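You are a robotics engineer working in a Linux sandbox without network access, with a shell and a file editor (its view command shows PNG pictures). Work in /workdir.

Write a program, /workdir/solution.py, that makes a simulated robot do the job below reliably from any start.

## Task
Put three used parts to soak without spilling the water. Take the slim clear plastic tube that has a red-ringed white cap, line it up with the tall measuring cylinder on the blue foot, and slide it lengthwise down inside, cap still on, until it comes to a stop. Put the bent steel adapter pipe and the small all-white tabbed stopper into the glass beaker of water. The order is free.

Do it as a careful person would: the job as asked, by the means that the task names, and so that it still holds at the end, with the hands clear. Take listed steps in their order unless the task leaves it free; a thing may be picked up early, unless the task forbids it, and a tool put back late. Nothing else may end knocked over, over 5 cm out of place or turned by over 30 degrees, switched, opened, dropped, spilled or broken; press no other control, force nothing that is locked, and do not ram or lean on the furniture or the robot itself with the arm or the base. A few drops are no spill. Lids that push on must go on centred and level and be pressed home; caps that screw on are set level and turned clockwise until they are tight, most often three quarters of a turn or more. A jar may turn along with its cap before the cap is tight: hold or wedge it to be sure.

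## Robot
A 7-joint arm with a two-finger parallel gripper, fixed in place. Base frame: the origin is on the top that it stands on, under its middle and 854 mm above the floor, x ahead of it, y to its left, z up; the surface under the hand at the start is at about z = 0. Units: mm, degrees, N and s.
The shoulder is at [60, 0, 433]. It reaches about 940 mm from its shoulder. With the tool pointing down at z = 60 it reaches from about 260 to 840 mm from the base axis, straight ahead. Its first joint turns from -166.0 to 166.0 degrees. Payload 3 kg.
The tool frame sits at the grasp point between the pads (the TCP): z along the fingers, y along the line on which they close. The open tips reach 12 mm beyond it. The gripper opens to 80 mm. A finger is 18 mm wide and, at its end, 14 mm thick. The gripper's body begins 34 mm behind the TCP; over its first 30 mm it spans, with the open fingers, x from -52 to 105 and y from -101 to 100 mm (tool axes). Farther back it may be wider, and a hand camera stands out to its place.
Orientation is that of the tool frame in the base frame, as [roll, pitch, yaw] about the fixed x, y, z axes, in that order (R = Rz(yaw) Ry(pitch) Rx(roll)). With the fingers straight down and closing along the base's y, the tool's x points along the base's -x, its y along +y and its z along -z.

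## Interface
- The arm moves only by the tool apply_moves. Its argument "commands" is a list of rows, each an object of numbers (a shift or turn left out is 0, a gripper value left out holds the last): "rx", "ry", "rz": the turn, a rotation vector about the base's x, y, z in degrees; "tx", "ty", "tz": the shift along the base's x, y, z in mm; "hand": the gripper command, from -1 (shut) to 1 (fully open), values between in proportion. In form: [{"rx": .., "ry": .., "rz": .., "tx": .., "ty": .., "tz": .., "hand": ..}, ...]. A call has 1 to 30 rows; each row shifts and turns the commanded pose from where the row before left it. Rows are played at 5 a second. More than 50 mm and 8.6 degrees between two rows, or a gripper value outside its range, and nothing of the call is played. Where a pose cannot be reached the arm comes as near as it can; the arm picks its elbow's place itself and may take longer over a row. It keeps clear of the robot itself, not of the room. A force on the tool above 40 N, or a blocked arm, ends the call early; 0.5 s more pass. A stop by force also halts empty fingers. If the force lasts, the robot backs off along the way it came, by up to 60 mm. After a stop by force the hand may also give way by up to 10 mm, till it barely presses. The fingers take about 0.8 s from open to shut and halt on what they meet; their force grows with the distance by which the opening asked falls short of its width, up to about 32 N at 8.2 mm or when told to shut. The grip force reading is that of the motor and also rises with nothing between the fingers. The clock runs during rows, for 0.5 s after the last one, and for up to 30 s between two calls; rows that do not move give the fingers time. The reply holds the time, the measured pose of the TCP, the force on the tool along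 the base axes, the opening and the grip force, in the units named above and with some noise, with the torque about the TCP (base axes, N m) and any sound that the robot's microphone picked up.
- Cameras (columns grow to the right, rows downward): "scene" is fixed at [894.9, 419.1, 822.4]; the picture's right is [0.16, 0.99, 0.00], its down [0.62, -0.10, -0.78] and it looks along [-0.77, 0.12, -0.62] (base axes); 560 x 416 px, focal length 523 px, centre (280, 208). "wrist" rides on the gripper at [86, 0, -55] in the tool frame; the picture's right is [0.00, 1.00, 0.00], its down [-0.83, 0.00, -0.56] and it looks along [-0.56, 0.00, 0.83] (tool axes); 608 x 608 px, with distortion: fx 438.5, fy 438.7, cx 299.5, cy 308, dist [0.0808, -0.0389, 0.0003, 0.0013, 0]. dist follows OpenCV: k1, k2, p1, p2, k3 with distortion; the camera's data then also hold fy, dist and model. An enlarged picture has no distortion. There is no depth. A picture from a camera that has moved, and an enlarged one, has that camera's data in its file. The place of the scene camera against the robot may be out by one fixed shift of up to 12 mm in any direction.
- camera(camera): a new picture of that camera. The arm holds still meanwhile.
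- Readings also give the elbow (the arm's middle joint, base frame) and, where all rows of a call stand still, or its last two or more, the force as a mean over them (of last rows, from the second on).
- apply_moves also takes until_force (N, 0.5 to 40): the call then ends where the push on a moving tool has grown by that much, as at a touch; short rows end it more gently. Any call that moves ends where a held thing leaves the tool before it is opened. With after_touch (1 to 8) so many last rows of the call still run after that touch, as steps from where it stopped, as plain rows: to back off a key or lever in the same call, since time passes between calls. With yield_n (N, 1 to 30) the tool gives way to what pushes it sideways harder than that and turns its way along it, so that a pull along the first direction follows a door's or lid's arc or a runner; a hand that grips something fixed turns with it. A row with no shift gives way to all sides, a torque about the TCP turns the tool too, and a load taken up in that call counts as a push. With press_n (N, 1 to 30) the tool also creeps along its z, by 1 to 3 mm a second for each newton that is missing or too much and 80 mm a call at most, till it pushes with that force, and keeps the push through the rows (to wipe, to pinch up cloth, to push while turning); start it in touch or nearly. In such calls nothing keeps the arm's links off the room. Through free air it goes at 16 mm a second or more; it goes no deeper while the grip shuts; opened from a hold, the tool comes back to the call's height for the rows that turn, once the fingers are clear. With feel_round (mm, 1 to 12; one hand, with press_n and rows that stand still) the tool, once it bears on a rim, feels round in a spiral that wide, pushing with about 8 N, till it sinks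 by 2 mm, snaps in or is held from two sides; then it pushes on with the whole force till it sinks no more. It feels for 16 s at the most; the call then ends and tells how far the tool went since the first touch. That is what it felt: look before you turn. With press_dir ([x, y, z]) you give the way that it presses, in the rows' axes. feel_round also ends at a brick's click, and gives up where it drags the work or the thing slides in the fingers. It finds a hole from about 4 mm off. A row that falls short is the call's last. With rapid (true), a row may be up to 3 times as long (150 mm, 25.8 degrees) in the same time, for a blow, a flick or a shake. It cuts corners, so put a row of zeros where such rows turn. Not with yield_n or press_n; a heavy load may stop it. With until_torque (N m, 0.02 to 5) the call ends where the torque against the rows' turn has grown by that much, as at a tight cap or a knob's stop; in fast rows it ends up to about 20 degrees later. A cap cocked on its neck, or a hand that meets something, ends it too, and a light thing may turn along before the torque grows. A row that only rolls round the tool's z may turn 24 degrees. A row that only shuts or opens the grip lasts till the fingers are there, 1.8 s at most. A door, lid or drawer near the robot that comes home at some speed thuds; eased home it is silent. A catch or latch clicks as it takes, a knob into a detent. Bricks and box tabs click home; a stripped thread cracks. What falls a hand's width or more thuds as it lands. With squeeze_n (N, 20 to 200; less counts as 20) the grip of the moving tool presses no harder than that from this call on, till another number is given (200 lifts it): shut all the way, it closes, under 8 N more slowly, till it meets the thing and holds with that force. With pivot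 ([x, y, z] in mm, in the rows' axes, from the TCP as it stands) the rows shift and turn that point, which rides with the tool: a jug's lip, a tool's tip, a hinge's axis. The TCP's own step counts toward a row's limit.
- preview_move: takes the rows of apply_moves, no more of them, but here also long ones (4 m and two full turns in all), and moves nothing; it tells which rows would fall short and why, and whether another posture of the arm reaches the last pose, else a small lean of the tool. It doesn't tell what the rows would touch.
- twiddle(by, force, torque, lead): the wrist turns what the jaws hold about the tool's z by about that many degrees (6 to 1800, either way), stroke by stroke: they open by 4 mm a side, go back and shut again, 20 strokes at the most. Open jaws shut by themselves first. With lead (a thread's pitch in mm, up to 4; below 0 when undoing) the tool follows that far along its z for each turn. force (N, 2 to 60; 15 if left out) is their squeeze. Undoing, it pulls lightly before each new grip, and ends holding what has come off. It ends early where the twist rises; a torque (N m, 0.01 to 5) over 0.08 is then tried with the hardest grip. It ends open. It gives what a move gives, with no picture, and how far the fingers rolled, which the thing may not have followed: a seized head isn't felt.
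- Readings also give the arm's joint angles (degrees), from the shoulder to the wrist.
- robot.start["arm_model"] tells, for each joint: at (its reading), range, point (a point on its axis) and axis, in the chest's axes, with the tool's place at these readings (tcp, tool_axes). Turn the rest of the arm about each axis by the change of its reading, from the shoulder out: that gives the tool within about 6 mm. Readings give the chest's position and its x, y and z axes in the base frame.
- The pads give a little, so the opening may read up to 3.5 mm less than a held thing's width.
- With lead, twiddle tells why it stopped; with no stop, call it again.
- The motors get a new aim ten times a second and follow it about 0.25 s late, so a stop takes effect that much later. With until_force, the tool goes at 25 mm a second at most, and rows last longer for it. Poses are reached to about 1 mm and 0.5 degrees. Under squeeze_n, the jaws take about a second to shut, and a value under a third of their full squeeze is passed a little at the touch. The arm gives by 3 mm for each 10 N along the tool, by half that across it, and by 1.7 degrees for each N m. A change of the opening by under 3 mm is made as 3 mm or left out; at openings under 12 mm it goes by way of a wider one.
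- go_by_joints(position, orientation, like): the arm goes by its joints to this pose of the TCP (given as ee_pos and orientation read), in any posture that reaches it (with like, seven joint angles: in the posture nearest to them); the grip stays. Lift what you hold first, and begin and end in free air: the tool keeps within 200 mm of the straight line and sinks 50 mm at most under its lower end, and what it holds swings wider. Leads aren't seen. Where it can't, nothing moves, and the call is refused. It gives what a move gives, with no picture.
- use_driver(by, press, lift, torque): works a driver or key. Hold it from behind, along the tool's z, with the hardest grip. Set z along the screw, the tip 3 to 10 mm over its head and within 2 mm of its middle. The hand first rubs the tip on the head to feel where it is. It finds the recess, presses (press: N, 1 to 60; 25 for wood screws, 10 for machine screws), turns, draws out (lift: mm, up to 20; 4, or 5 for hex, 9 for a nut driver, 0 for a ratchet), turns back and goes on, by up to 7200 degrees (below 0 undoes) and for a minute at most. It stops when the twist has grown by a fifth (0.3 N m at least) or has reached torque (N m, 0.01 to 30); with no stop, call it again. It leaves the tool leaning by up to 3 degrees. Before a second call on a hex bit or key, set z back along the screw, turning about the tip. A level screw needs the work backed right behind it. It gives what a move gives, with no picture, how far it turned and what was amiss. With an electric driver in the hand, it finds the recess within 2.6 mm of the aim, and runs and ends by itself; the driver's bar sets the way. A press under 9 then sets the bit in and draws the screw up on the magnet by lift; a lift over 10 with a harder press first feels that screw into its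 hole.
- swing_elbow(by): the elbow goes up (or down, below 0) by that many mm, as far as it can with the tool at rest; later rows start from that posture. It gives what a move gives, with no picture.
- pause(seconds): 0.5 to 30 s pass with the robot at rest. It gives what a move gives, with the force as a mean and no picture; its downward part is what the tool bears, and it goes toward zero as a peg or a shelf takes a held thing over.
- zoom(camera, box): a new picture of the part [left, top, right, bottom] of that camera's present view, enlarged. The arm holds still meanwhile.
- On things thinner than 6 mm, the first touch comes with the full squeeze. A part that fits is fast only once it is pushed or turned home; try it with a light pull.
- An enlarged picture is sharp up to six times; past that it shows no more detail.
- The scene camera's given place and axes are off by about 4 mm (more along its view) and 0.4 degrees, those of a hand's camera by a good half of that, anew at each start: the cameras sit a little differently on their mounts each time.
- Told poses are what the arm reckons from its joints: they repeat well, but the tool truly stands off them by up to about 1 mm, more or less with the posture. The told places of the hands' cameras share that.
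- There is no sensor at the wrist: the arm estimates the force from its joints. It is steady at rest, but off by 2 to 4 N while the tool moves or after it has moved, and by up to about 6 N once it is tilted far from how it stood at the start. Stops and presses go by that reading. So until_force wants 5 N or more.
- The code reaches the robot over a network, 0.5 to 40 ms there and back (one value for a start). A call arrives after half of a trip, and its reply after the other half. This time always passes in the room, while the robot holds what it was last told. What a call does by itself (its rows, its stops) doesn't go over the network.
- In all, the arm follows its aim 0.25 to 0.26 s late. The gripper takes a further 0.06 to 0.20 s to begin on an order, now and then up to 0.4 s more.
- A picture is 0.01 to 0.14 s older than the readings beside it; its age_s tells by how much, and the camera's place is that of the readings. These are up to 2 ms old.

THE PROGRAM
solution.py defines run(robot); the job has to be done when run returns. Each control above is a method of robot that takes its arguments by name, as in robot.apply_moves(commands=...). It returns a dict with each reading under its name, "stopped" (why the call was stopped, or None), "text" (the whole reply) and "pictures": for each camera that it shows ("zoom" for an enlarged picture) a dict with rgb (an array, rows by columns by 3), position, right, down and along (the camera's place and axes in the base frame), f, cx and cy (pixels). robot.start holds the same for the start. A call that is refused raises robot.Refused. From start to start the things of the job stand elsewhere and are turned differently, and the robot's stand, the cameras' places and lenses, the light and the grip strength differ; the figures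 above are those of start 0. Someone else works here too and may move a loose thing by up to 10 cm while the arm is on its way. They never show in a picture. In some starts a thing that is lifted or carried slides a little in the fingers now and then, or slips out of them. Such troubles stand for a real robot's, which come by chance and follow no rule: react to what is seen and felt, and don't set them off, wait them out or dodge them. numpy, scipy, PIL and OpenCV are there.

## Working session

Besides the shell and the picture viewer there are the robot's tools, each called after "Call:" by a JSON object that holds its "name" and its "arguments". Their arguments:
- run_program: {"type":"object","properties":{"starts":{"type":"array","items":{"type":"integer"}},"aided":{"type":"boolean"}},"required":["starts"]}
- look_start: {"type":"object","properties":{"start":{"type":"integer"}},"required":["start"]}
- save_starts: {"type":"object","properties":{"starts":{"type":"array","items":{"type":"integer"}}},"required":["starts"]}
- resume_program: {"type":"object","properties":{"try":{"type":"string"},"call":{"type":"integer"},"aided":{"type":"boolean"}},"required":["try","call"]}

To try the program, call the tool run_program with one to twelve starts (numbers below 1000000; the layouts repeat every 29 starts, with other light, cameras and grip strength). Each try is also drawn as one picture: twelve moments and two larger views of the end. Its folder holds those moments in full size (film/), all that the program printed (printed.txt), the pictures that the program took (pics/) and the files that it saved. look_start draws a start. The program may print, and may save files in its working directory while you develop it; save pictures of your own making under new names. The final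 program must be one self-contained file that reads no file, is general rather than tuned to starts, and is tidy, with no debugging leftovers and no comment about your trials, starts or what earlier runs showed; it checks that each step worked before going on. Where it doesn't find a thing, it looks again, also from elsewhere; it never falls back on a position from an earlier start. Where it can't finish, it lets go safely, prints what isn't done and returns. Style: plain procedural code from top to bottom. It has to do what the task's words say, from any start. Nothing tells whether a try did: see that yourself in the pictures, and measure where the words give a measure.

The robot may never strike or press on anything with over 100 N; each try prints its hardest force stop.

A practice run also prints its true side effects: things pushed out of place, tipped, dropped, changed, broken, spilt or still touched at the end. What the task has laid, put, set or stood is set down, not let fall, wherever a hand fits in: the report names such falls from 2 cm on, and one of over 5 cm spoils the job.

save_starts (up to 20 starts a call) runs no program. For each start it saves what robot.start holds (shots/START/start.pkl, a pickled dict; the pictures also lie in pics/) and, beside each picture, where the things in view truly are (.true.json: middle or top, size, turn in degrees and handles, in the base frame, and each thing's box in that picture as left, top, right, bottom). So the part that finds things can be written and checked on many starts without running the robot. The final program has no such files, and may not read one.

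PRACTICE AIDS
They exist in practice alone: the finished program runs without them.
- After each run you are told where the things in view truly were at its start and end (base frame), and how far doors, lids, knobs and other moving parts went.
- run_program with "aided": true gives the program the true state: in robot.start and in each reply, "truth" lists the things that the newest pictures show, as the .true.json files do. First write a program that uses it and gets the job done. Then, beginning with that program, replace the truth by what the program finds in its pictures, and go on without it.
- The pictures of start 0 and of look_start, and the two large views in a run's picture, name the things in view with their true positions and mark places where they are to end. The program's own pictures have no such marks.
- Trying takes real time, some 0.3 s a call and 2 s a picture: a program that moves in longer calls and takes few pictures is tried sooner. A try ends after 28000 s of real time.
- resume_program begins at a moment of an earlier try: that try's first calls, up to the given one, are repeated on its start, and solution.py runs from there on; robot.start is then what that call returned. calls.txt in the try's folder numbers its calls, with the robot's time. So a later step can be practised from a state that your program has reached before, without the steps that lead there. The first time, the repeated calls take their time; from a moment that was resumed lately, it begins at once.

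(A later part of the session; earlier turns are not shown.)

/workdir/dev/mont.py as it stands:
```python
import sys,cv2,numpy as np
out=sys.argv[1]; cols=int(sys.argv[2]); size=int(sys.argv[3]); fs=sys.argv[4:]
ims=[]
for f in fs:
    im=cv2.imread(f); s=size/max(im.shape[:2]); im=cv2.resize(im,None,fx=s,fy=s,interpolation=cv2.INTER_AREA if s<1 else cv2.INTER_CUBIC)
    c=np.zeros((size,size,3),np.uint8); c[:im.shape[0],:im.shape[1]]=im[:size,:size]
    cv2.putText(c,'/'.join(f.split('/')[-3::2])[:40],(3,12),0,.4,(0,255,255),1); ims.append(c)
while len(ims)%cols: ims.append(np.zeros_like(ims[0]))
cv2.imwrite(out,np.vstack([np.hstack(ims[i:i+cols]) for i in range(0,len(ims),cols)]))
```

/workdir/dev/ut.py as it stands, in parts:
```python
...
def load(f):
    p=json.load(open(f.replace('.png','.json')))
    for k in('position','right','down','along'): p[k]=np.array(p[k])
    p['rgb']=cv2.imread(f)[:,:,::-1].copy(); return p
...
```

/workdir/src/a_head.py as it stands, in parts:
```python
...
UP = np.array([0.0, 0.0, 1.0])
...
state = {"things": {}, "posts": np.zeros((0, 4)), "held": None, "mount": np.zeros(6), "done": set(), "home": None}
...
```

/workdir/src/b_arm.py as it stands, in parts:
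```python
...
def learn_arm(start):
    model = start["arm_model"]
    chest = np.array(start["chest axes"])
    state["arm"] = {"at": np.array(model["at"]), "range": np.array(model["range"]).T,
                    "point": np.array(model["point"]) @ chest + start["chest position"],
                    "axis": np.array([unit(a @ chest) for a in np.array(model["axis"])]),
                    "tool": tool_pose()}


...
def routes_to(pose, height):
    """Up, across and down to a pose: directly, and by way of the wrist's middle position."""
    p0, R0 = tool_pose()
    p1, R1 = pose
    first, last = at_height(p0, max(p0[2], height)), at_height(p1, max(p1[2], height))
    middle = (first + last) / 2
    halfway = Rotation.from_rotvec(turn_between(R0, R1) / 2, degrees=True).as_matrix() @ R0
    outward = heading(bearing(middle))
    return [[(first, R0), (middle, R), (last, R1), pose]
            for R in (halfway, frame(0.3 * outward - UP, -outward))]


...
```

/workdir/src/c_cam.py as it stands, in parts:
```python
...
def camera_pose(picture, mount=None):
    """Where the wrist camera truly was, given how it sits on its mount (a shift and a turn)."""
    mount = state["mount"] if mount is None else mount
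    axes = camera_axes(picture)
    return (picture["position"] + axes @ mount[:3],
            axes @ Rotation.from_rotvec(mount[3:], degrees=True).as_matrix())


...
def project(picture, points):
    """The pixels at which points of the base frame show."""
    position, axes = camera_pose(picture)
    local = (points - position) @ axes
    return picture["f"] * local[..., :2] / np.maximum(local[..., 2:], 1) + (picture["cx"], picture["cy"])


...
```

Call:
{"name": "run_program", "arguments": {"starts": [100,101,103,105,106,107,108,109,110,112], "aided": true}}

```text
start 100: the program ran to its end; ended at 193 s after 167 calls; force stops 0; side effects: none; picture: runs/011_start100/film.png
truly, at the start (base frame, mm): plastic reservoir tube middle [610.0, 142.0, 9.0], turned 180.0 degrees; measuring cylinder middle [734.0, 224.0, 121.0], turned 162.0 degrees; white tabbed stopper middle [433.0, 325.0, 6.0], turned 91.0 degrees; lab beaker middle [307.0, 454.0, 44.0], turned -91.0 degrees; bent steel adapter middle [302.0, 255.0, 5.0], turned 180.0 degrees; front carton flap middle [740.0, -47.0, 314.0], turned to 104.0 degrees (shut 0.0, open 180.0); back carton flap middle [740.0, -113.0, 314.0], turned to 104.0 degrees (shut 0.0, open 180.0)
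truly, at the end (base frame, mm): plastic reservoir tube middle [734.0, 224.0, 196.0], turned -164.0 degrees; measuring cylinder middle [734.0, 224.0, 121.0], turned 162.0 degrees; red-ringed cap middle [734.0, 224.0, 255.0], turned -164.0 degrees; front carton flap middle [740.0, -47.0, 314.0], turned to 104.0 degrees (shut 0.0, open 180.0); back carton flap middle [740.0, -113.0, 314.0], turned to 104.0 degrees (shut 0.0, open 180.0); tall carton middle [740.0, -80.0, 150.0], turned 180.0 degrees
truly, parts that move: front carton flap turns from 0 (shut) to 180 (open) degrees: 104 at the start, 104 to 104 on the way, 104 at the end; back carton flap turns from 0 (shut) to 180 (open) degrees: 104 at the start, 104 to 104 on the way, 104 at the end; valve knob turns from 0 (shut) to 180 (open) degrees: -0 at the start, -0 to -0 on the way, -0 at the end
  SLID stopper [ 0.1 -0.7  3.3] [ 4.4  1.  10. ] t 63.8 [306.7, 454.3, 123.0] w 16.7 tilt 25
done: {'stopper', 'adapter', 'tube'}

start 101: the program ran to its end; ended at 185 s after 162 calls; force stops 0; side effects: none; picture: runs/011_start101/film.png
truly, at the start (base frame, mm): plastic reservoir tube middle [610.0, 92.0, 9.0], turned 180.0 degrees; measuring cylinder middle [571.0, 413.0, 121.0], turned 154.0 degrees; white tabbed stopper middle [444.0, 401.0, 6.0], turned -80.0 degrees; lab beaker middle [336.0, 402.0, 44.0], turned -146.0 degrees; bent steel adapter middle [302.0, 205.0, 5.0], turned 180.0 degrees
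truly, at the end (base frame, mm): plastic reservoir tube middle [572.0, 413.0, 196.0], turned -105.0 degrees; measuring cylinder middle [571.0, 413.0, 121.0], turned 154.0 degrees; white tabbed stopper middle [314.0, 397.0, 30.0], turned 43.0 degrees; lab beaker middle [336.0, 402.0, 44.0], turned -146.0 degrees; bent steel adapter middle [335.0, 402.0, 42.0], turned -4.0 degrees; red-ringed cap middle [572.0, 413.0, 255.0], turned -105.0 degrees
truly, parts that move: front carton flap turns from 0 (shut) to 180 (open) degrees: 104 at the start, 104 to 104 on the way, 104 at the end; back carton flap turns from 0 (shut) to 180 (open) degrees: 104 at the start, 104 to 104 on the way, 104 at the end; valve knob turns from 0 (shut) to 180 (open) degrees: -0 at the start, -0 to -0 on the way, -0 at the end
  SLID stopper [-1.1 -0.3  4.3] [-1.3 -1.4  6.4] t 63.2 [336.4, 402.2, 88.4] w 17.1 tilt 20
done: {'tube', 'adapter', 'stopper'}

start 103: the program ran to its end; ended at 178 s after 161 calls; force stops 0; side effects: none; picture: runs/011_start103/film.png
truly, at the start (base frame, mm): plastic reservoir tube middle [402.0, 461.0, 9.0], turned -135.0 degrees; measuring cylinder middle [136.0, 630.0, 121.0], turned -13.0 degrees; white tabbed stopper middle [57.0, 528.0, 6.0], turned -154.0 degrees; lab beaker middle [279.0, 602.0, 44.0], turned -75.0 degrees; bent steel adapter middle [104.0, 324.0, 5.0], turned -135.0 degrees; front carton flap middle [627.0, 420.0, 314.0], turned to 104.0 degrees (shut 0.0, open 180.0); back carton flap middle [674.0, 373.0, 314.0], turned to 104.0 degrees (shut 0.0, open 180.0); tall carton middle [650.0, 396.0, 150.0], turned -135.0 degrees; wide glass flask middle [425.0, 228.0, 31.0], turned -126.0 degrees;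 black flask cap middle [484.0, 186.0, 36.0], turned -126.0 degrees; narrow glass flask middle [472.0, 260.0, 21.0], turned -130.0 degrees
truly, at the end (base frame, mm): plastic reservoir tube middle [136.0, 630.0, 196.0], turned -60.0 degrees; measuring cylinder middle [136.0, 630.0, 121.0], turned -13.0 degrees; white tabbed stopper middle [263.0, 591.0, 33.0], turned -113.0 degrees; lab beaker middle [278.0, 603.0, 44.0], turned -75.0 degrees; bent steel adapter middle [275.0, 601.0, 41.0], turned -77.0 degrees; red-ringed cap middle [136.0, 630.0, 255.0], turned -60.0 degrees
truly, parts that move: front carton flap turns from 0 (shut) to 180 (open) degrees: 104 at the start, 104 to 104 on the way, 104 at the end; back carton flap turns from 0 (shut) to 180 (open) degrees: 104 at the start, 104 to 104 on the way, 104 at the end; valve knob turns from 0 (shut) to 180 (open) degrees: -0 at the start, -0 to -0 on the way, -0 at the end
done: {'tube', 'stopper', 'adapter'}

start 105: the program ran to its end; ended at 191 s after 162 calls; force stops 0; side effects: none; picture: runs/011_start105/film.png
truly, at the start (base frame, mm): plastic reservoir tube middle [610.0, 92.0, 9.0], turned 180.0 degrees; measuring cylinder middle [628.0, 233.0, 121.0], turned 2.0 degrees; white tabbed stopper middle [411.0, 296.0, 6.0], turned -156.0 degrees; lab beaker middle [284.0, 376.0, 44.0], turned -54.0 degrees; bent steel adapter middle [302.0, 205.0, 5.0], turned 180.0 degrees; front carton flap middle [740.0, -97.0, 314.0], turned to 104.0 degrees (shut 0.0, open 180.0); back carton flap middle [740.0, -164.0, 314.0], turned to 104.0 degrees (shut 0.0, open 180.0)
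truly, at the end (base frame, mm): plastic reservoir tube middle [629.0, 233.0, 196.0], turned -165.0 degrees; measuring cylinder middle [628.0, 233.0, 121.0], turned 2.0 degrees; white tabbed stopper middle [285.0, 359.0, 33.0], turned 41.0 degrees; lab beaker middle [284.0, 376.0, 44.0], turned -54.0 degrees; bent steel adapter middle [286.0, 373.0, 42.0], turned -6.0 degrees; red-ringed cap middle [629.0, 233.0, 255.0], turned -165.0 degrees; front carton flap middle [740.0, -97.0, 314.0], turned to 104.0 degrees (shut 0.0, open 180.0); back carton flap middle [740.0, -164.0, 314.0], turned to 104.0 degrees (shut 0.0, open 180.0); small zip bag middle [449.0, 9.0, 6.0]
truly, parts that move: front carton flap turns from 0 (shut) to 180 (open) degrees: 104 at the start, 104 to 104 on the way, 104 at the end; back carton flap turns from 0 (shut) to 180 (open) degrees: 104 at the start, 104 to 104 on the way, 104 at the end; valve knob turns from 0 (shut) to 180 (open) degrees: -0 at the start, -0 to -0 on the way, -0 at the end
done: {'stopper', 'tube', 'adapter'}

start 106: the program ran to its end; ended at 190 s after 162 calls; force stops 0; side effects: none; picture: runs/011_start106/film.png
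truly, at the start (base frame, mm): plastic reservoir tube middle [402.0, 461.0, 9.0], turned -135.0 degrees; measuring cylinder middle [332.0, 648.0, 121.0], turned 158.0 degrees; white tabbed stopper middle [147.0, 374.0, 6.0], turned -26.0 degrees; lab beaker middle [6.0, 481.0, 44.0], turned -137.0 degrees; bent steel adapter middle [104.0, 324.0, 5.0], turned -135.0 degrees
truly, at the end (base frame, mm): plastic reservoir tube middle [332.0, 648.0, 196.0], turned -120.0 degrees; measuring cylinder middle [332.0, 648.0, 121.0], turned 158.0 degrees; lab beaker middle [6.0, 481.0, 44.0], turned -137.0 degrees; red-ringed cap middle [332.0, 648.0, 255.0], turned -120.0 degrees; front carton flap middle [627.0, 420.0, 314.0], turned to 104.0 degrees (shut 0.0, open 180.0)
truly, parts that move: front carton flap turns from 0 (shut) to 180 (open) degrees: 104 at the start, 104 to 104 on the way, 104 at the end; back carton flap turns from 0 (shut) to 180 (open) degrees: 104 at the start, 104 to 104 on the way, 104 at the end; valve knob turns from 0 (shut) to 180 (open) degrees: -0 at the start, -0 to -0 on the way, -0 at the end
done: {'adapter', 'tube', 'stopper'}

start 107: the program ran to its end; ended at 239 s after 210 calls; force stops 1, the hardest at 40 N; side effects: none; picture: runs/011_start107/film.png
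truly, at the start (base frame, mm): plastic reservoir tube middle [366.0, 497.0, 9.0], turned -135.0 degrees; measuring cylinder middle [247.0, 758.0, 121.0], turned 155.0 degrees; white tabbed stopper middle [88.0, 589.0, 6.0], turned -3.0 degrees; lab beaker middle [206.0, 483.0, 44.0], turned 37.0 degrees; bent steel adapter middle [68.0, 359.0, 5.0], turned -135.0 degrees
truly, at the end (base frame, mm): plastic reservoir tube middle [248.0, 758.0, 196.0], turned -101.0 degrees; measuring cylinder middle [247.0, 758.0, 121.0], turned 155.0 degrees; white tabbed stopper middle [222.0, 472.0, 33.0], turned 147.0 degrees; lab beaker middle [206.0, 482.0, 44.0], turned 37.0 degrees; bent steel adapter middle [204.0, 485.0, 42.0], turned 71.0 degrees; red-ringed cap middle [248.0, 758.0, 255.0], turned -101.0 degrees
truly, parts that move: front carton flap turns from 0 (shut) to 180 (open) degrees: 104 at the start, 104 to 104 on the way, 104 at the end; back carton flap turns from 0 (shut) to 180 (open) degrees: 104 at the start, 104 to 104 on the way, 104 at the end; valve knob turns from 0 (shut) to 180 (open) degrees: -0 at the start, -0 to -0 on the way, -0 at the end
moving the tube to where it can be taken properly
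  stop 150.3 [358.3, 502.5, 12.5] [-0.5, -0.3, 4.7] 38.3 stopped in row 1: the force on the tool passed its limit at 40 N (the readings are from af
the fingers missed the tube
moving the tube to where it can be taken properly
  MOVED tube [434.0, 495.0, 10.0] -135.0 -> [437.0, 498.0, 10.0] -134.0 89 t 180.6 apply_moves tool [427.3, 502.3, 14.6]
done: {'tube', 'adapter', 'stopper'}

start 108: the program ran to its end; ended at 189 s after 163 calls; force stops 0; side effects: none; picture: runs/011_start108/film.png
truly, at the start (base frame, mm): plastic reservoir tube middle [331.0, 461.0, 9.0], turned -135.0 degrees; measuring cylinder middle [320.0, 717.0, 121.0], turned -135.0 degrees; white tabbed stopper middle [113.0, 557.0, 6.0], turned -68.0 degrees; lab beaker middle [16.0, 519.0, 44.0], turned -28.0 degrees; bent steel adapter middle [33.0, 324.0, 5.0], turned -135.0 degrees
truly, at the end (base frame, mm): plastic reservoir tube middle [320.0, 717.0, 196.0], turned -105.0 degrees; measuring cylinder middle [320.0, 717.0, 121.0], turned -135.0 degrees; white tabbed stopper middle [17.0, 499.0, 33.0], turned 99.0 degrees; lab beaker middle [16.0, 519.0, 44.0], turned -29.0 degrees; bent steel adapter middle [18.0, 518.0, 42.0], turned 31.0 degrees; red-ringed cap middle [320.0, 717.0, 255.0], turned -105.0 degrees; front carton flap middle [556.0, 420.0, 314.0], turned to 104.0 degrees (shut 0.0, open 180.0)
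truly, parts that move: front carton flap turns from 0 (shut) to 180 (open) degrees: 104 at the start, 104 to 104 on the way, 104 at the end; back carton flap turns from 0 (shut) to 180 (open) degrees: 104 at the start, 104 to 104 on the way, 104 at the end; valve knob turns from 0 (shut) to 180 (open) degrees: -0 at the start, -0 to -0 on the way, -0 at the end
done: {'stopper', 'tube', 'adapter'}

start 109: the program ran to its end; ended at 195 s after 161 calls; force stops 0; side effects: none; picture: runs/011_start109/film.png
truly, at the start (base frame, mm): plastic reservoir tube middle [366.0, 497.0, 9.0], turned -135.0 degrees; measuring cylinder middle [368.0, 817.0, 121.0], turned -5.0 degrees; white tabbed stopper middle [239.0, 822.0, 6.0], turned 138.0 degrees; lab beaker middle [-6.0, 533.0, 44.0], turned 3.0 degrees; bent steel adapter middle [68.0, 359.0, 5.0], turned -135.0 degrees; front carton flap middle [591.0, 455.0, 314.0], turned to 104.0 degrees (shut 0.0, open 180.0); back carton flap middle [639.0, 408.0, 314.0], turned to 104.0 degrees (shut 0.0, open 180.0)
truly, at the end (base frame, mm): plastic reservoir tube middle [368.0, 817.0, 196.0], turned 150.0 degrees; measuring cylinder middle [368.0, 818.0, 121.0], turned -5.0 degrees; lab beaker middle [-6.0, 533.0, 44.0], turned 3.0 degrees; red-ringed cap middle [368.0, 817.0, 255.0], turned 150.0 degrees; front carton flap middle [591.0, 455.0, 314.0], turned to 104.0 degrees (shut 0.0, open 180.0)
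truly, parts that move: front carton flap turns from 0 (shut) to 180 (open) degrees: 104 at the start, 104 to 104 on the way, 104 at the end; back carton flap turns from 0 (shut) to 180 (open) degrees: 104 at the start, 104 to 104 on the way, 104 at the end; valve knob turns from 0 (shut) to 180 (open) degrees: -0 at the start, -0 to -0 on the way, -0 at the end
done: {'stopper', 'tube', 'adapter'}

start 110: the program ran to its end; ended at 184 s after 160 calls; force stops 0; side effects: none; picture: runs/011_start110/film.png
truly, at the start (base frame, mm): plastic reservoir tube middle [331.0, 461.0, 9.0], turned -135.0 degrees; measuring cylinder middle [393.0, 774.0, 121.0], turned -173.0 degrees; white tabbed stopper middle [384.0, 569.0, 6.0], turned 37.0 degrees; lab beaker middle [-1.0, 568.0, 44.0], turned -7.0 degrees; bent steel adapter middle [33.0, 324.0, 5.0], turned -135.0 degrees; front carton flap middle [556.0, 420.0, 314.0], turned to 104.0 degrees (shut 0.0, open 180.0); back carton flap middle [603.0, 372.0, 314.0], turned to 104.0 degrees (shut 0.0, open 180.0)
truly, at the end (base frame, mm): plastic reservoir tube middle [393.0, 774.0, 196.0], turned -180.0 degrees; measuring cylinder middle [393.0, 774.0, 121.0], turned -173.0 degrees; red-ringed cap middle [393.0, 774.0, 255.0], turned -180.0 degrees; front carton flap middle [556.0, 420.0, 314.0], turned to 104.0 degrees (shut 0.0, open 180.0)
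truly, parts that move: front carton flap turns from 0 (shut) to 180 (open) degrees: 104 at the start, 104 to 104 on the way, 104 at the end; back carton flap turns from 0 (shut) to 180 (open) degrees: 104 at the start, 104 to 104 on the way, 104 at the end; valve knob turns from 0 (shut) to 180 (open) degrees: -0 at the start, -0 to -0 on the way, -0 at the end
done: {'stopper', 'adapter', 'tube'}

start 112: the program ran to its end; ended at 232 s after 217 calls; force stops 0; side effects: none; picture: runs/011_start112/film.png
truly, at the start (base frame, mm): plastic reservoir tube middle [366.0, 497.0, 9.0], turned -135.0 degrees; measuring cylinder middle [368.0, 832.0, 121.0], turned 16.0 degrees; white tabbed stopper middle [337.0, 689.0, 6.0], turned -134.0 degrees; lab beaker middle [179.0, 481.0, 44.0], turned -125.0 degrees; bent steel adapter middle [68.0, 359.0, 5.0], turned -135.0 degrees; front carton flap middle [591.0, 455.0, 314.0], turned to 104.0 degrees (shut 0.0, open 180.0); back carton flap middle [639.0, 408.0, 314.0], turned to 104.0 degrees (shut 0.0, open 180.0)
truly, at the end (base frame, mm): plastic reservoir tube middle [382.0, 573.0, 8.0], turned -121.0 degrees; measuring cylinder middle [368.0, 832.0, 121.0], turned 16.0 degrees; white tabbed stopper middle [189.0, 463.0, 33.0], turned 117.0 degrees; lab beaker middle [179.0, 481.0, 44.0], turned -125.0 degrees; bent steel adapter middle [178.0, 480.0, 42.0], turned 57.0 degrees; front carton flap middle [591.0, 455.0, 314.0], turned to 104.0 degrees (shut 0.0, open 180.0); red-ringed cap middle [432.0, 542.0, 11.0], turned -121.0 degrees; tall carton middle [615.0, 431.0, 150.0], turned -135.0 degrees
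truly, parts that move: front carton flap turns from 0 (shut) to 180 (open) degrees: 104 at the start, 104 to 104 on the way, 104 at the end; back carton flap turns from 0 (shut) to 180 (open) degrees: 104 at the start, 104 to 104 on the way, 104 at the end; valve knob turns from 0 (shut) to 180 (open) degrees: -0 at the start, -0 to -0 on the way, -0 at the end
  SLID stopper [-0.3 -0.1  4.9] [-0.8  0.7  6.7] t 56.6 [134.5, 500.9, 361.5] w 18.2 tilt 37
  SLID tube [64.8 -0.1  0.4] [  5.7   1.8 248.9] t 144.1 [319.6, 542.9, 255.9] w 0.0 tilt 86
  stop 144.1 [319.6, 542.9, 255.9] [-0.6, 1.3, -1.9] 0.0 stopped in row 7: the held thing left the tool; the commanded pose is now the measured one
the tube slipped out of the fingers
moving the tube to where it can be taken properly
  MOVED tube [382.0, 572.0, 11.0] -122.0 -> [382.0, 573.0, 8.0] -121.0 87 t 173.9 apply_moves tool [391.7, 566.2, 13.1]
the fingers missed the tube
the fingers missed the tube
the fingers missed the tube
done: {'stopper', 'adapter'}
```

```bash
cd /workdir; python3 dev/mont.py /tmp/m.png 6 304 $(ls runs/011_start100/pics/*_wrist.png runs/011_start100/pics/*_zoom.png | sort | tail -n +2); python3 -c "
import pickle
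for p in pickle.load(open('runs/011_start100/log.pkl','rb')): print(p['kind'],p['tag'],end='; ')"
```

```text
wrist survey; wrist survey; wrist survey; wrist survey; wrist survey; wrist locate stopper; zoom locate stopper; wrist confirm stopper; wrist locate beaker; zoom locate beaker; wrist held stopper; wrist held stopper; wrist arrived stopper; zoom arrived stopper; wrist locate adapter; zoom locate adapter; wrist confirm adapter; wrist locate beaker; zoom locate beaker; wrist held adapter; wrist held adapter; wrist arrived adapter; zoom arrived adapter; wrist locate tube; zoom locate tube; wrist confirm tube; wrist locate cylinder; zoom locate cylinder; wrist held tube; wrist held tube; wrist arrived tube; zoom arrived tube; 
```

View /tmp/m.png

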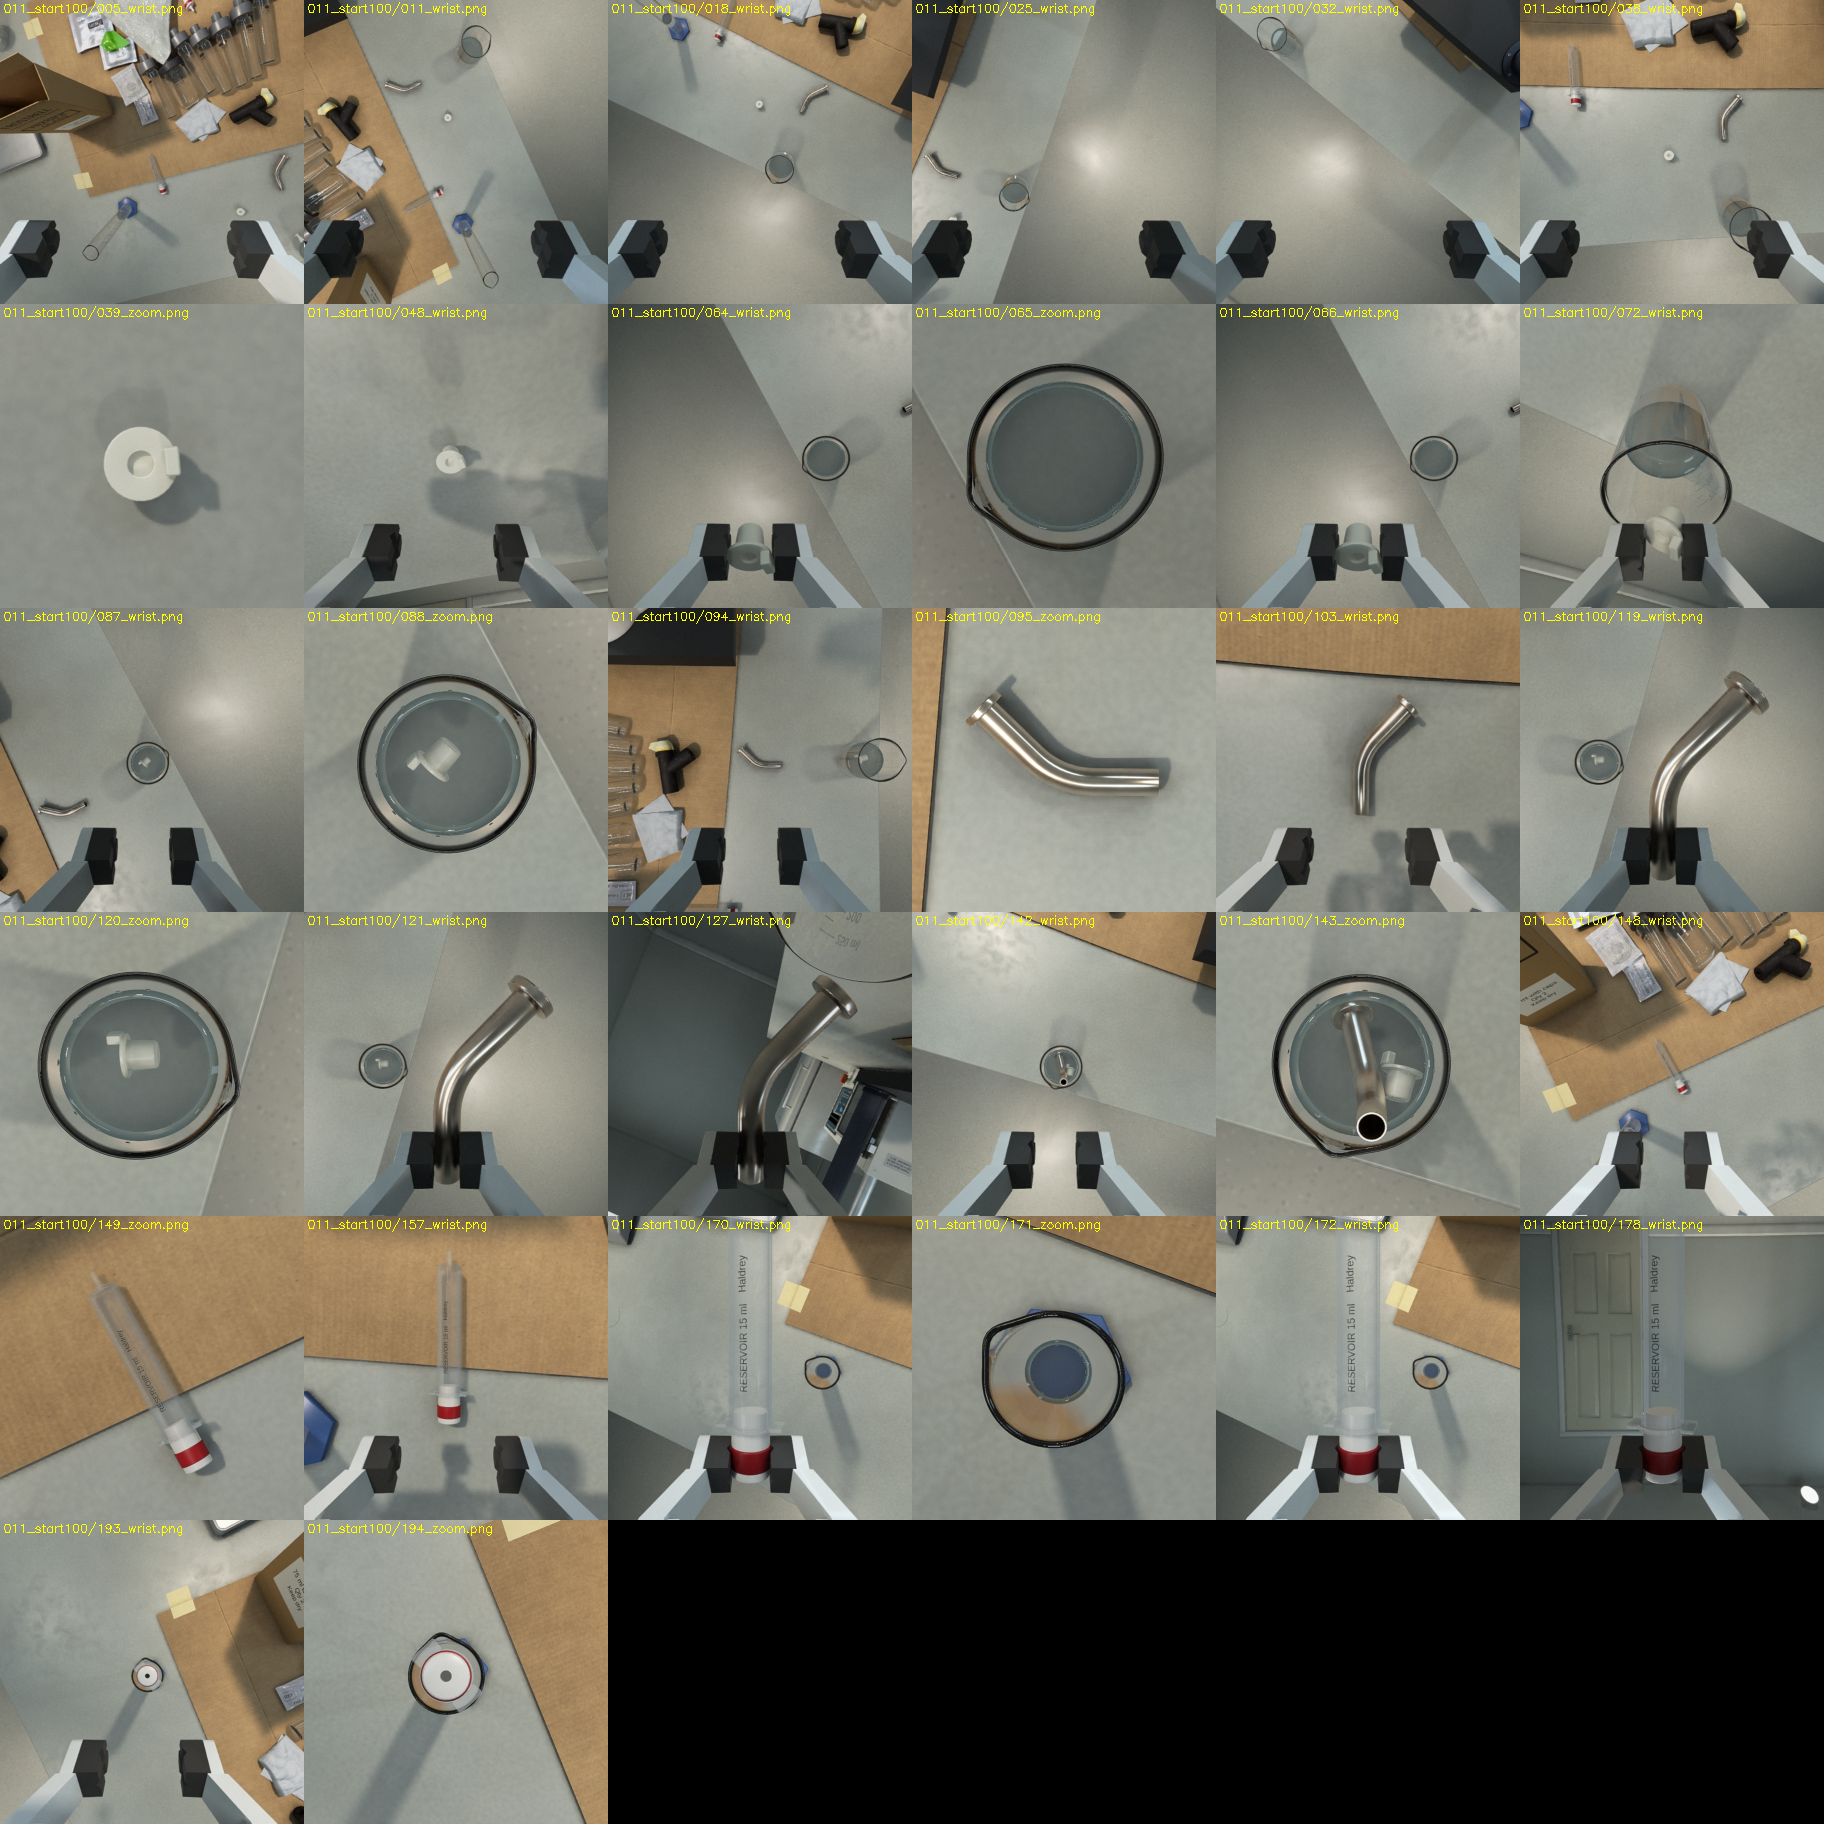

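```bash
cd /workdir; cat > dev/data.py <<'E'
import sys,glob,json,pickle,time,os,numpy as np,cv2
def source(*parts):
    G={}; exec(''.join(open('/workdir/src/'+f).read()+'\n' for f in parts),G); return G
def load_pic(f):
    p=json.load(open(f.replace('.png','.json')))
    for k in('position','right','down','along'): p[k]=np.array(p[k],float)
    p['rgb']=cv2.imread(f)[:,:,::-1].copy(); p['file']=f
    if 'dist' in p:
        K=np.array([[p['f'],0,p['cx']],[0,p.get('fy',p['f']),p['cy']],[0,0,1]]); K2=K.copy(); K2[1,1]=p['f']
        p['rgb']=cv2.undistort(p['rgb'],K,np.array(p['dist'],float),None,K2)
    return p
def load_run(d):
    log=pickle.load(open(d+'/log.pkl','rb'))
    fs=sorted(f for f in glob.glob(d+'/pics/*.png') if not os.path.basename(f).startswith('000') and 'scene' not in f)
    assert len(fs)==len(log),(d,len(fs),len(log))
    out=[]
    for f,l in zip(fs,log):
        p=load_pic(f); p.update(tag=l['tag'],kind=l['kind'],truth=l['truth'],reading=l['reading'],held=l['held'],width=l['reading']['width']); out.append(p)
    return out
def runs(pat='0[01]*'):
    return [d for d in sorted(glob.glob('/workdir/runs/'+pat)) if os.path.exists(d+'/log.pkl') and int(os.path.basename(d)[:3])>=9]
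def true_thing(G,truth,n):
    t=truth.get(n)
    if not t: return None
    c=np.array(t['centre']); A=G['turn'](G['UP'],t['yaw']-180); UP=G['UP']
    if n in G['RIMS'] or n=='stopper': return {'at':G['at_height'](c,G['LEVELS'][n]),'axes':np.eye(3)}
    if n=='tube': return {'at':c+A@[0,65,0],'axes':G['frame'](UP,A@[0,-1.,0])}
    return {'at':G['at_height'](c+A@[17.4,-3.5,0],3),'axes':G['frame'](UP,A@[0,1.,0])}
E
cat > src/d_cal.py <<'E'
# ---------------------------------------------------------------- the camera's mount and the lie of the land

def open_view(picture):
    """A mask of the pixels that show the room, not the fingers or the border."""
    mask = np.zeros(picture["rgb"].shape[:2], np.uint8)
    mask[6:-6, 6:-6] = 255
    half = picture["width"] / 2
    for side in (-1, 1):
        corners = np.array(list(product((-13, 13), (side * (half - 4), side * (half + 28)), (-45, 15))))
        outline = cv2.convexHull(project(picture, picture["tool"][0] + corners @ picture["tool"][1].T).astype(np.int32))
        cv2.fillConvexPoly(mask, outline, 0)
    return mask


def rays_of(picture, pixels, mount=None):
    position, axes = camera_pose(picture, mount)
    local = np.column_stack([(pixels - (picture["cx"], picture["cy"])) / picture["f"], np.ones(len(pixels))])
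    return position, local @ axes.T / np.linalg.norm(local, axis=1, keepdims=True)


def crossings(pairs, mount):
    """Where the two lines of sight of each match meet, and by how many pixels they miss each other."""
    points, misses = [], []
    for first, pixels, second, others in pairs:
        (p, u), (q, v) = rays_of(first, pixels, mount), rays_of(second, others, mount)
        normal = np.cross(u, v)
        square = (normal ** 2).sum(1)
        far = np.cross(q - p, v) [:, None] @ normal[..., None]
        far = far[:, 0, 0] / square
        points.append(p + far[:, None] * u)
        misses.append(normal @ (q - p) / np.sqrt(square) * first["f"] / np.maximum(far, 100))
    return np.vstack(points), np.concatenate(misses)


def calibrate(pictures):
    """Find how the camera sits on its mount from marks that show in two pictures; give the marks' places."""
    sift = cv2.SIFT_create(contrastThreshold=0.012, enable_precise_upscale=True)
    marks = [sift.detectAndCompute(cv2.cvtColor(picture["rgb"], cv2.COLOR_RGB2GRAY), open_view(picture))
             for picture in pictures]
    pairs = []
    for (first, (keys, codes)), (second, (other_keys, other_codes)) in combinations(zip(pictures, marks), 2):
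        if min(len(keys), len(other_keys)) > 10:
            matches = [best for best, next_best in cv2.BFMatcher().knnMatch(codes, other_codes, 2)
                       if best.distance < 0.75 * next_best.distance]
            if matches:
                pair = (first, np.array([keys[m.queryIdx].pt for m in matches]),
                        second, np.array([other_keys[m.trainIdx].pt for m in matches]))
                points, misses = crossings([pair], np.zeros(6))
                good = (np.abs(misses) < 10) & (points[:, 2] > -1000) & (points[:, 2] < 400)
                if good.sum() > 5:
                    pairs.append((first, pair[1][good], second, pair[3][good]))
    if not pairs:
        return np.zeros((0, 3))
    usual = np.array([1.5, 1.5, 2.0, 0.2, 0.2, 0.2])
    for spread in (3.0, 1.0, 0.4):
        def misfit(mount):
            misses = crossings(pairs, mount)[1] / spread
            return np.concatenate([np.sign(misses) * np.sqrt(np.log1p(misses ** 2)), mount / usual])
        state["mount"] = least_squares(misfit, state["mount"], x_scale=usual).x
    points, misses = crossings(pairs, state["mount"])
    return points[np.abs(misses) < 0.7]
E
cat > /tmp/c.py <<'E'
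import sys; sys.path.insert(0,'/workdir/dev')
from data import *
G=source('a_head.py','b_arm.py','c_cam.py','d_cal.py'); np.set_printoptions(precision=2,suppress=True,linewidth=200)
M={}
for d in runs():
    ps=[p for p in load_run(d) if p['tag']=='survey']
    for p in ps: G['state']['reading']=p['reading']; p['tool']=G['tool_pose']()
    G['state']['mount']=np.zeros(6); t=time.time()
    pts=G['calibrate'](ps); M[d]=G['state']['mount']
    tall=pts[pts[:,2]>110]
    print(d[-12:],M[d],len(pts),'low z',np.percentile(pts[:,2],[10,25,50]).round(1),'tall',len(tall),tall[np.argsort(-tall[:,2])][:3].round().tolist(),round(time.time()-t,1))
pickle.dump(M,open('/tmp/mounts.pkl','wb'))
E
OMP_NUM_THREADS=1 python3 /tmp/c.py
```

```text
s/009_start0 [-0.13 -3.67  0.28  0.15 -0.13 -0.12] 290 low z [-5.5 -1.   3.8] tall 0 [] 0.5
s/009_start1 [ 0.52 -1.85 -0.14  0.23  0.08  0.07] 266 low z [-6.3 -3.2  5.7] tall 1 [[32.0, 341.0, 373.0]] 0.6
/009_start17 [-1.24  0.45 -0.12 -0.07 -0.01 -0.07] 98 low z [-3.3  1.5  9.6] tall 1 [[690.0, 194.0, 271.0]] 0.5
s/009_start3 [-0.2   1.59  0.24 -0.06 -0.17 -0.02] 308 low z [ 1.6  4.6 12.8] tall 0 [] 0.6
/010_start35 [0.81 2.43 0.5  0.12 0.1  0.01] 312 low z [-8.2 -3.8  3.1] tall 1 [[596.0, 261.0, 230.0]] 0.6
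/010_start41 [-0.96  1.02  0.31 -0.15  0.27  0.01] 301 low z [-9.  -0.6  6.1] tall 0 [] 0.5
/010_start44 [ 0.5   0.5  -0.04 -0.03  0.17  0.05] 262 low z [-6.6 -3.7  3.2] tall 2 [[31.0, 302.0, 277.0], [44.0, 259.0, 180.0]] 0.6
/010_start55 [ 1.24 -1.35  0.13 -0.03  0.08  0.14] 256 low z [-4.8 -0.4  7. ] tall 0 [] 0.7
011_start100 [ 2.84 -0.62 -0.08 -0.08  0.01 -0.11] 143 low z [-11.5  -3.6   1.2] tall 1 [[260.0, 193.0, 351.0]] 0.5
011_start101 [-1.49  0.48 -0.03  0.05 -0.38  0.03] 156 low z [-871.9 -853.4   -7.9] tall 0 [] 0.5
011_start103 [-0.33  3.02  0.22 -0.07  0.2  -0.18] 308 low z [-1.9  0.3  6.9] tall 1 [[255.0, 187.0, 333.0]] 0.6
011_start105 [ 0.4  -1.99 -0.    0.24 -0.05 -0.21] 68 low z [-14.6  -7.8   0.2] tall 0 [] 0.5
011_start106 [ 1.61  2.05  0.07 -0.11  0.03 -0.12] 329 low z [-3.2 -0.2  6.1] tall 1 [[1.0, 246.0, 142.0]] 0.5
011_start107 [ 2.78  2.02 -0.12 -0.01 -0.05 -0.17] 283 low z [-1.1  3.  12.1] tall 0 [] 0.5
011_start108 [-0.43  0.   -0.16  0.25 -0.13  0.02] 248 low z [-5.4 -1.3  6.5] tall 1 [[445.0, 198.0, 248.0]] 0.5
011_start109 [-0.2   0.56 -0.    0.11 -0.01 -0.16] 321 low z [-5.8 -2.6  6.2] tall 0 [] 0.5
011_start110 [-0.25  1.54  0.08 -0.11  0.15  0.27] 281 low z [-6.5 -2.   7. ] tall 0 [] 0.7
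011_start112 [ 0.26  2.84 -0.3  -0.13  0.01  0.03] 291 low z [-6.6 -3.7  3.4] tall 2 [[28.0, 246.0, 152.0], [19.0, 232.0, 116.0]] 0.5
```

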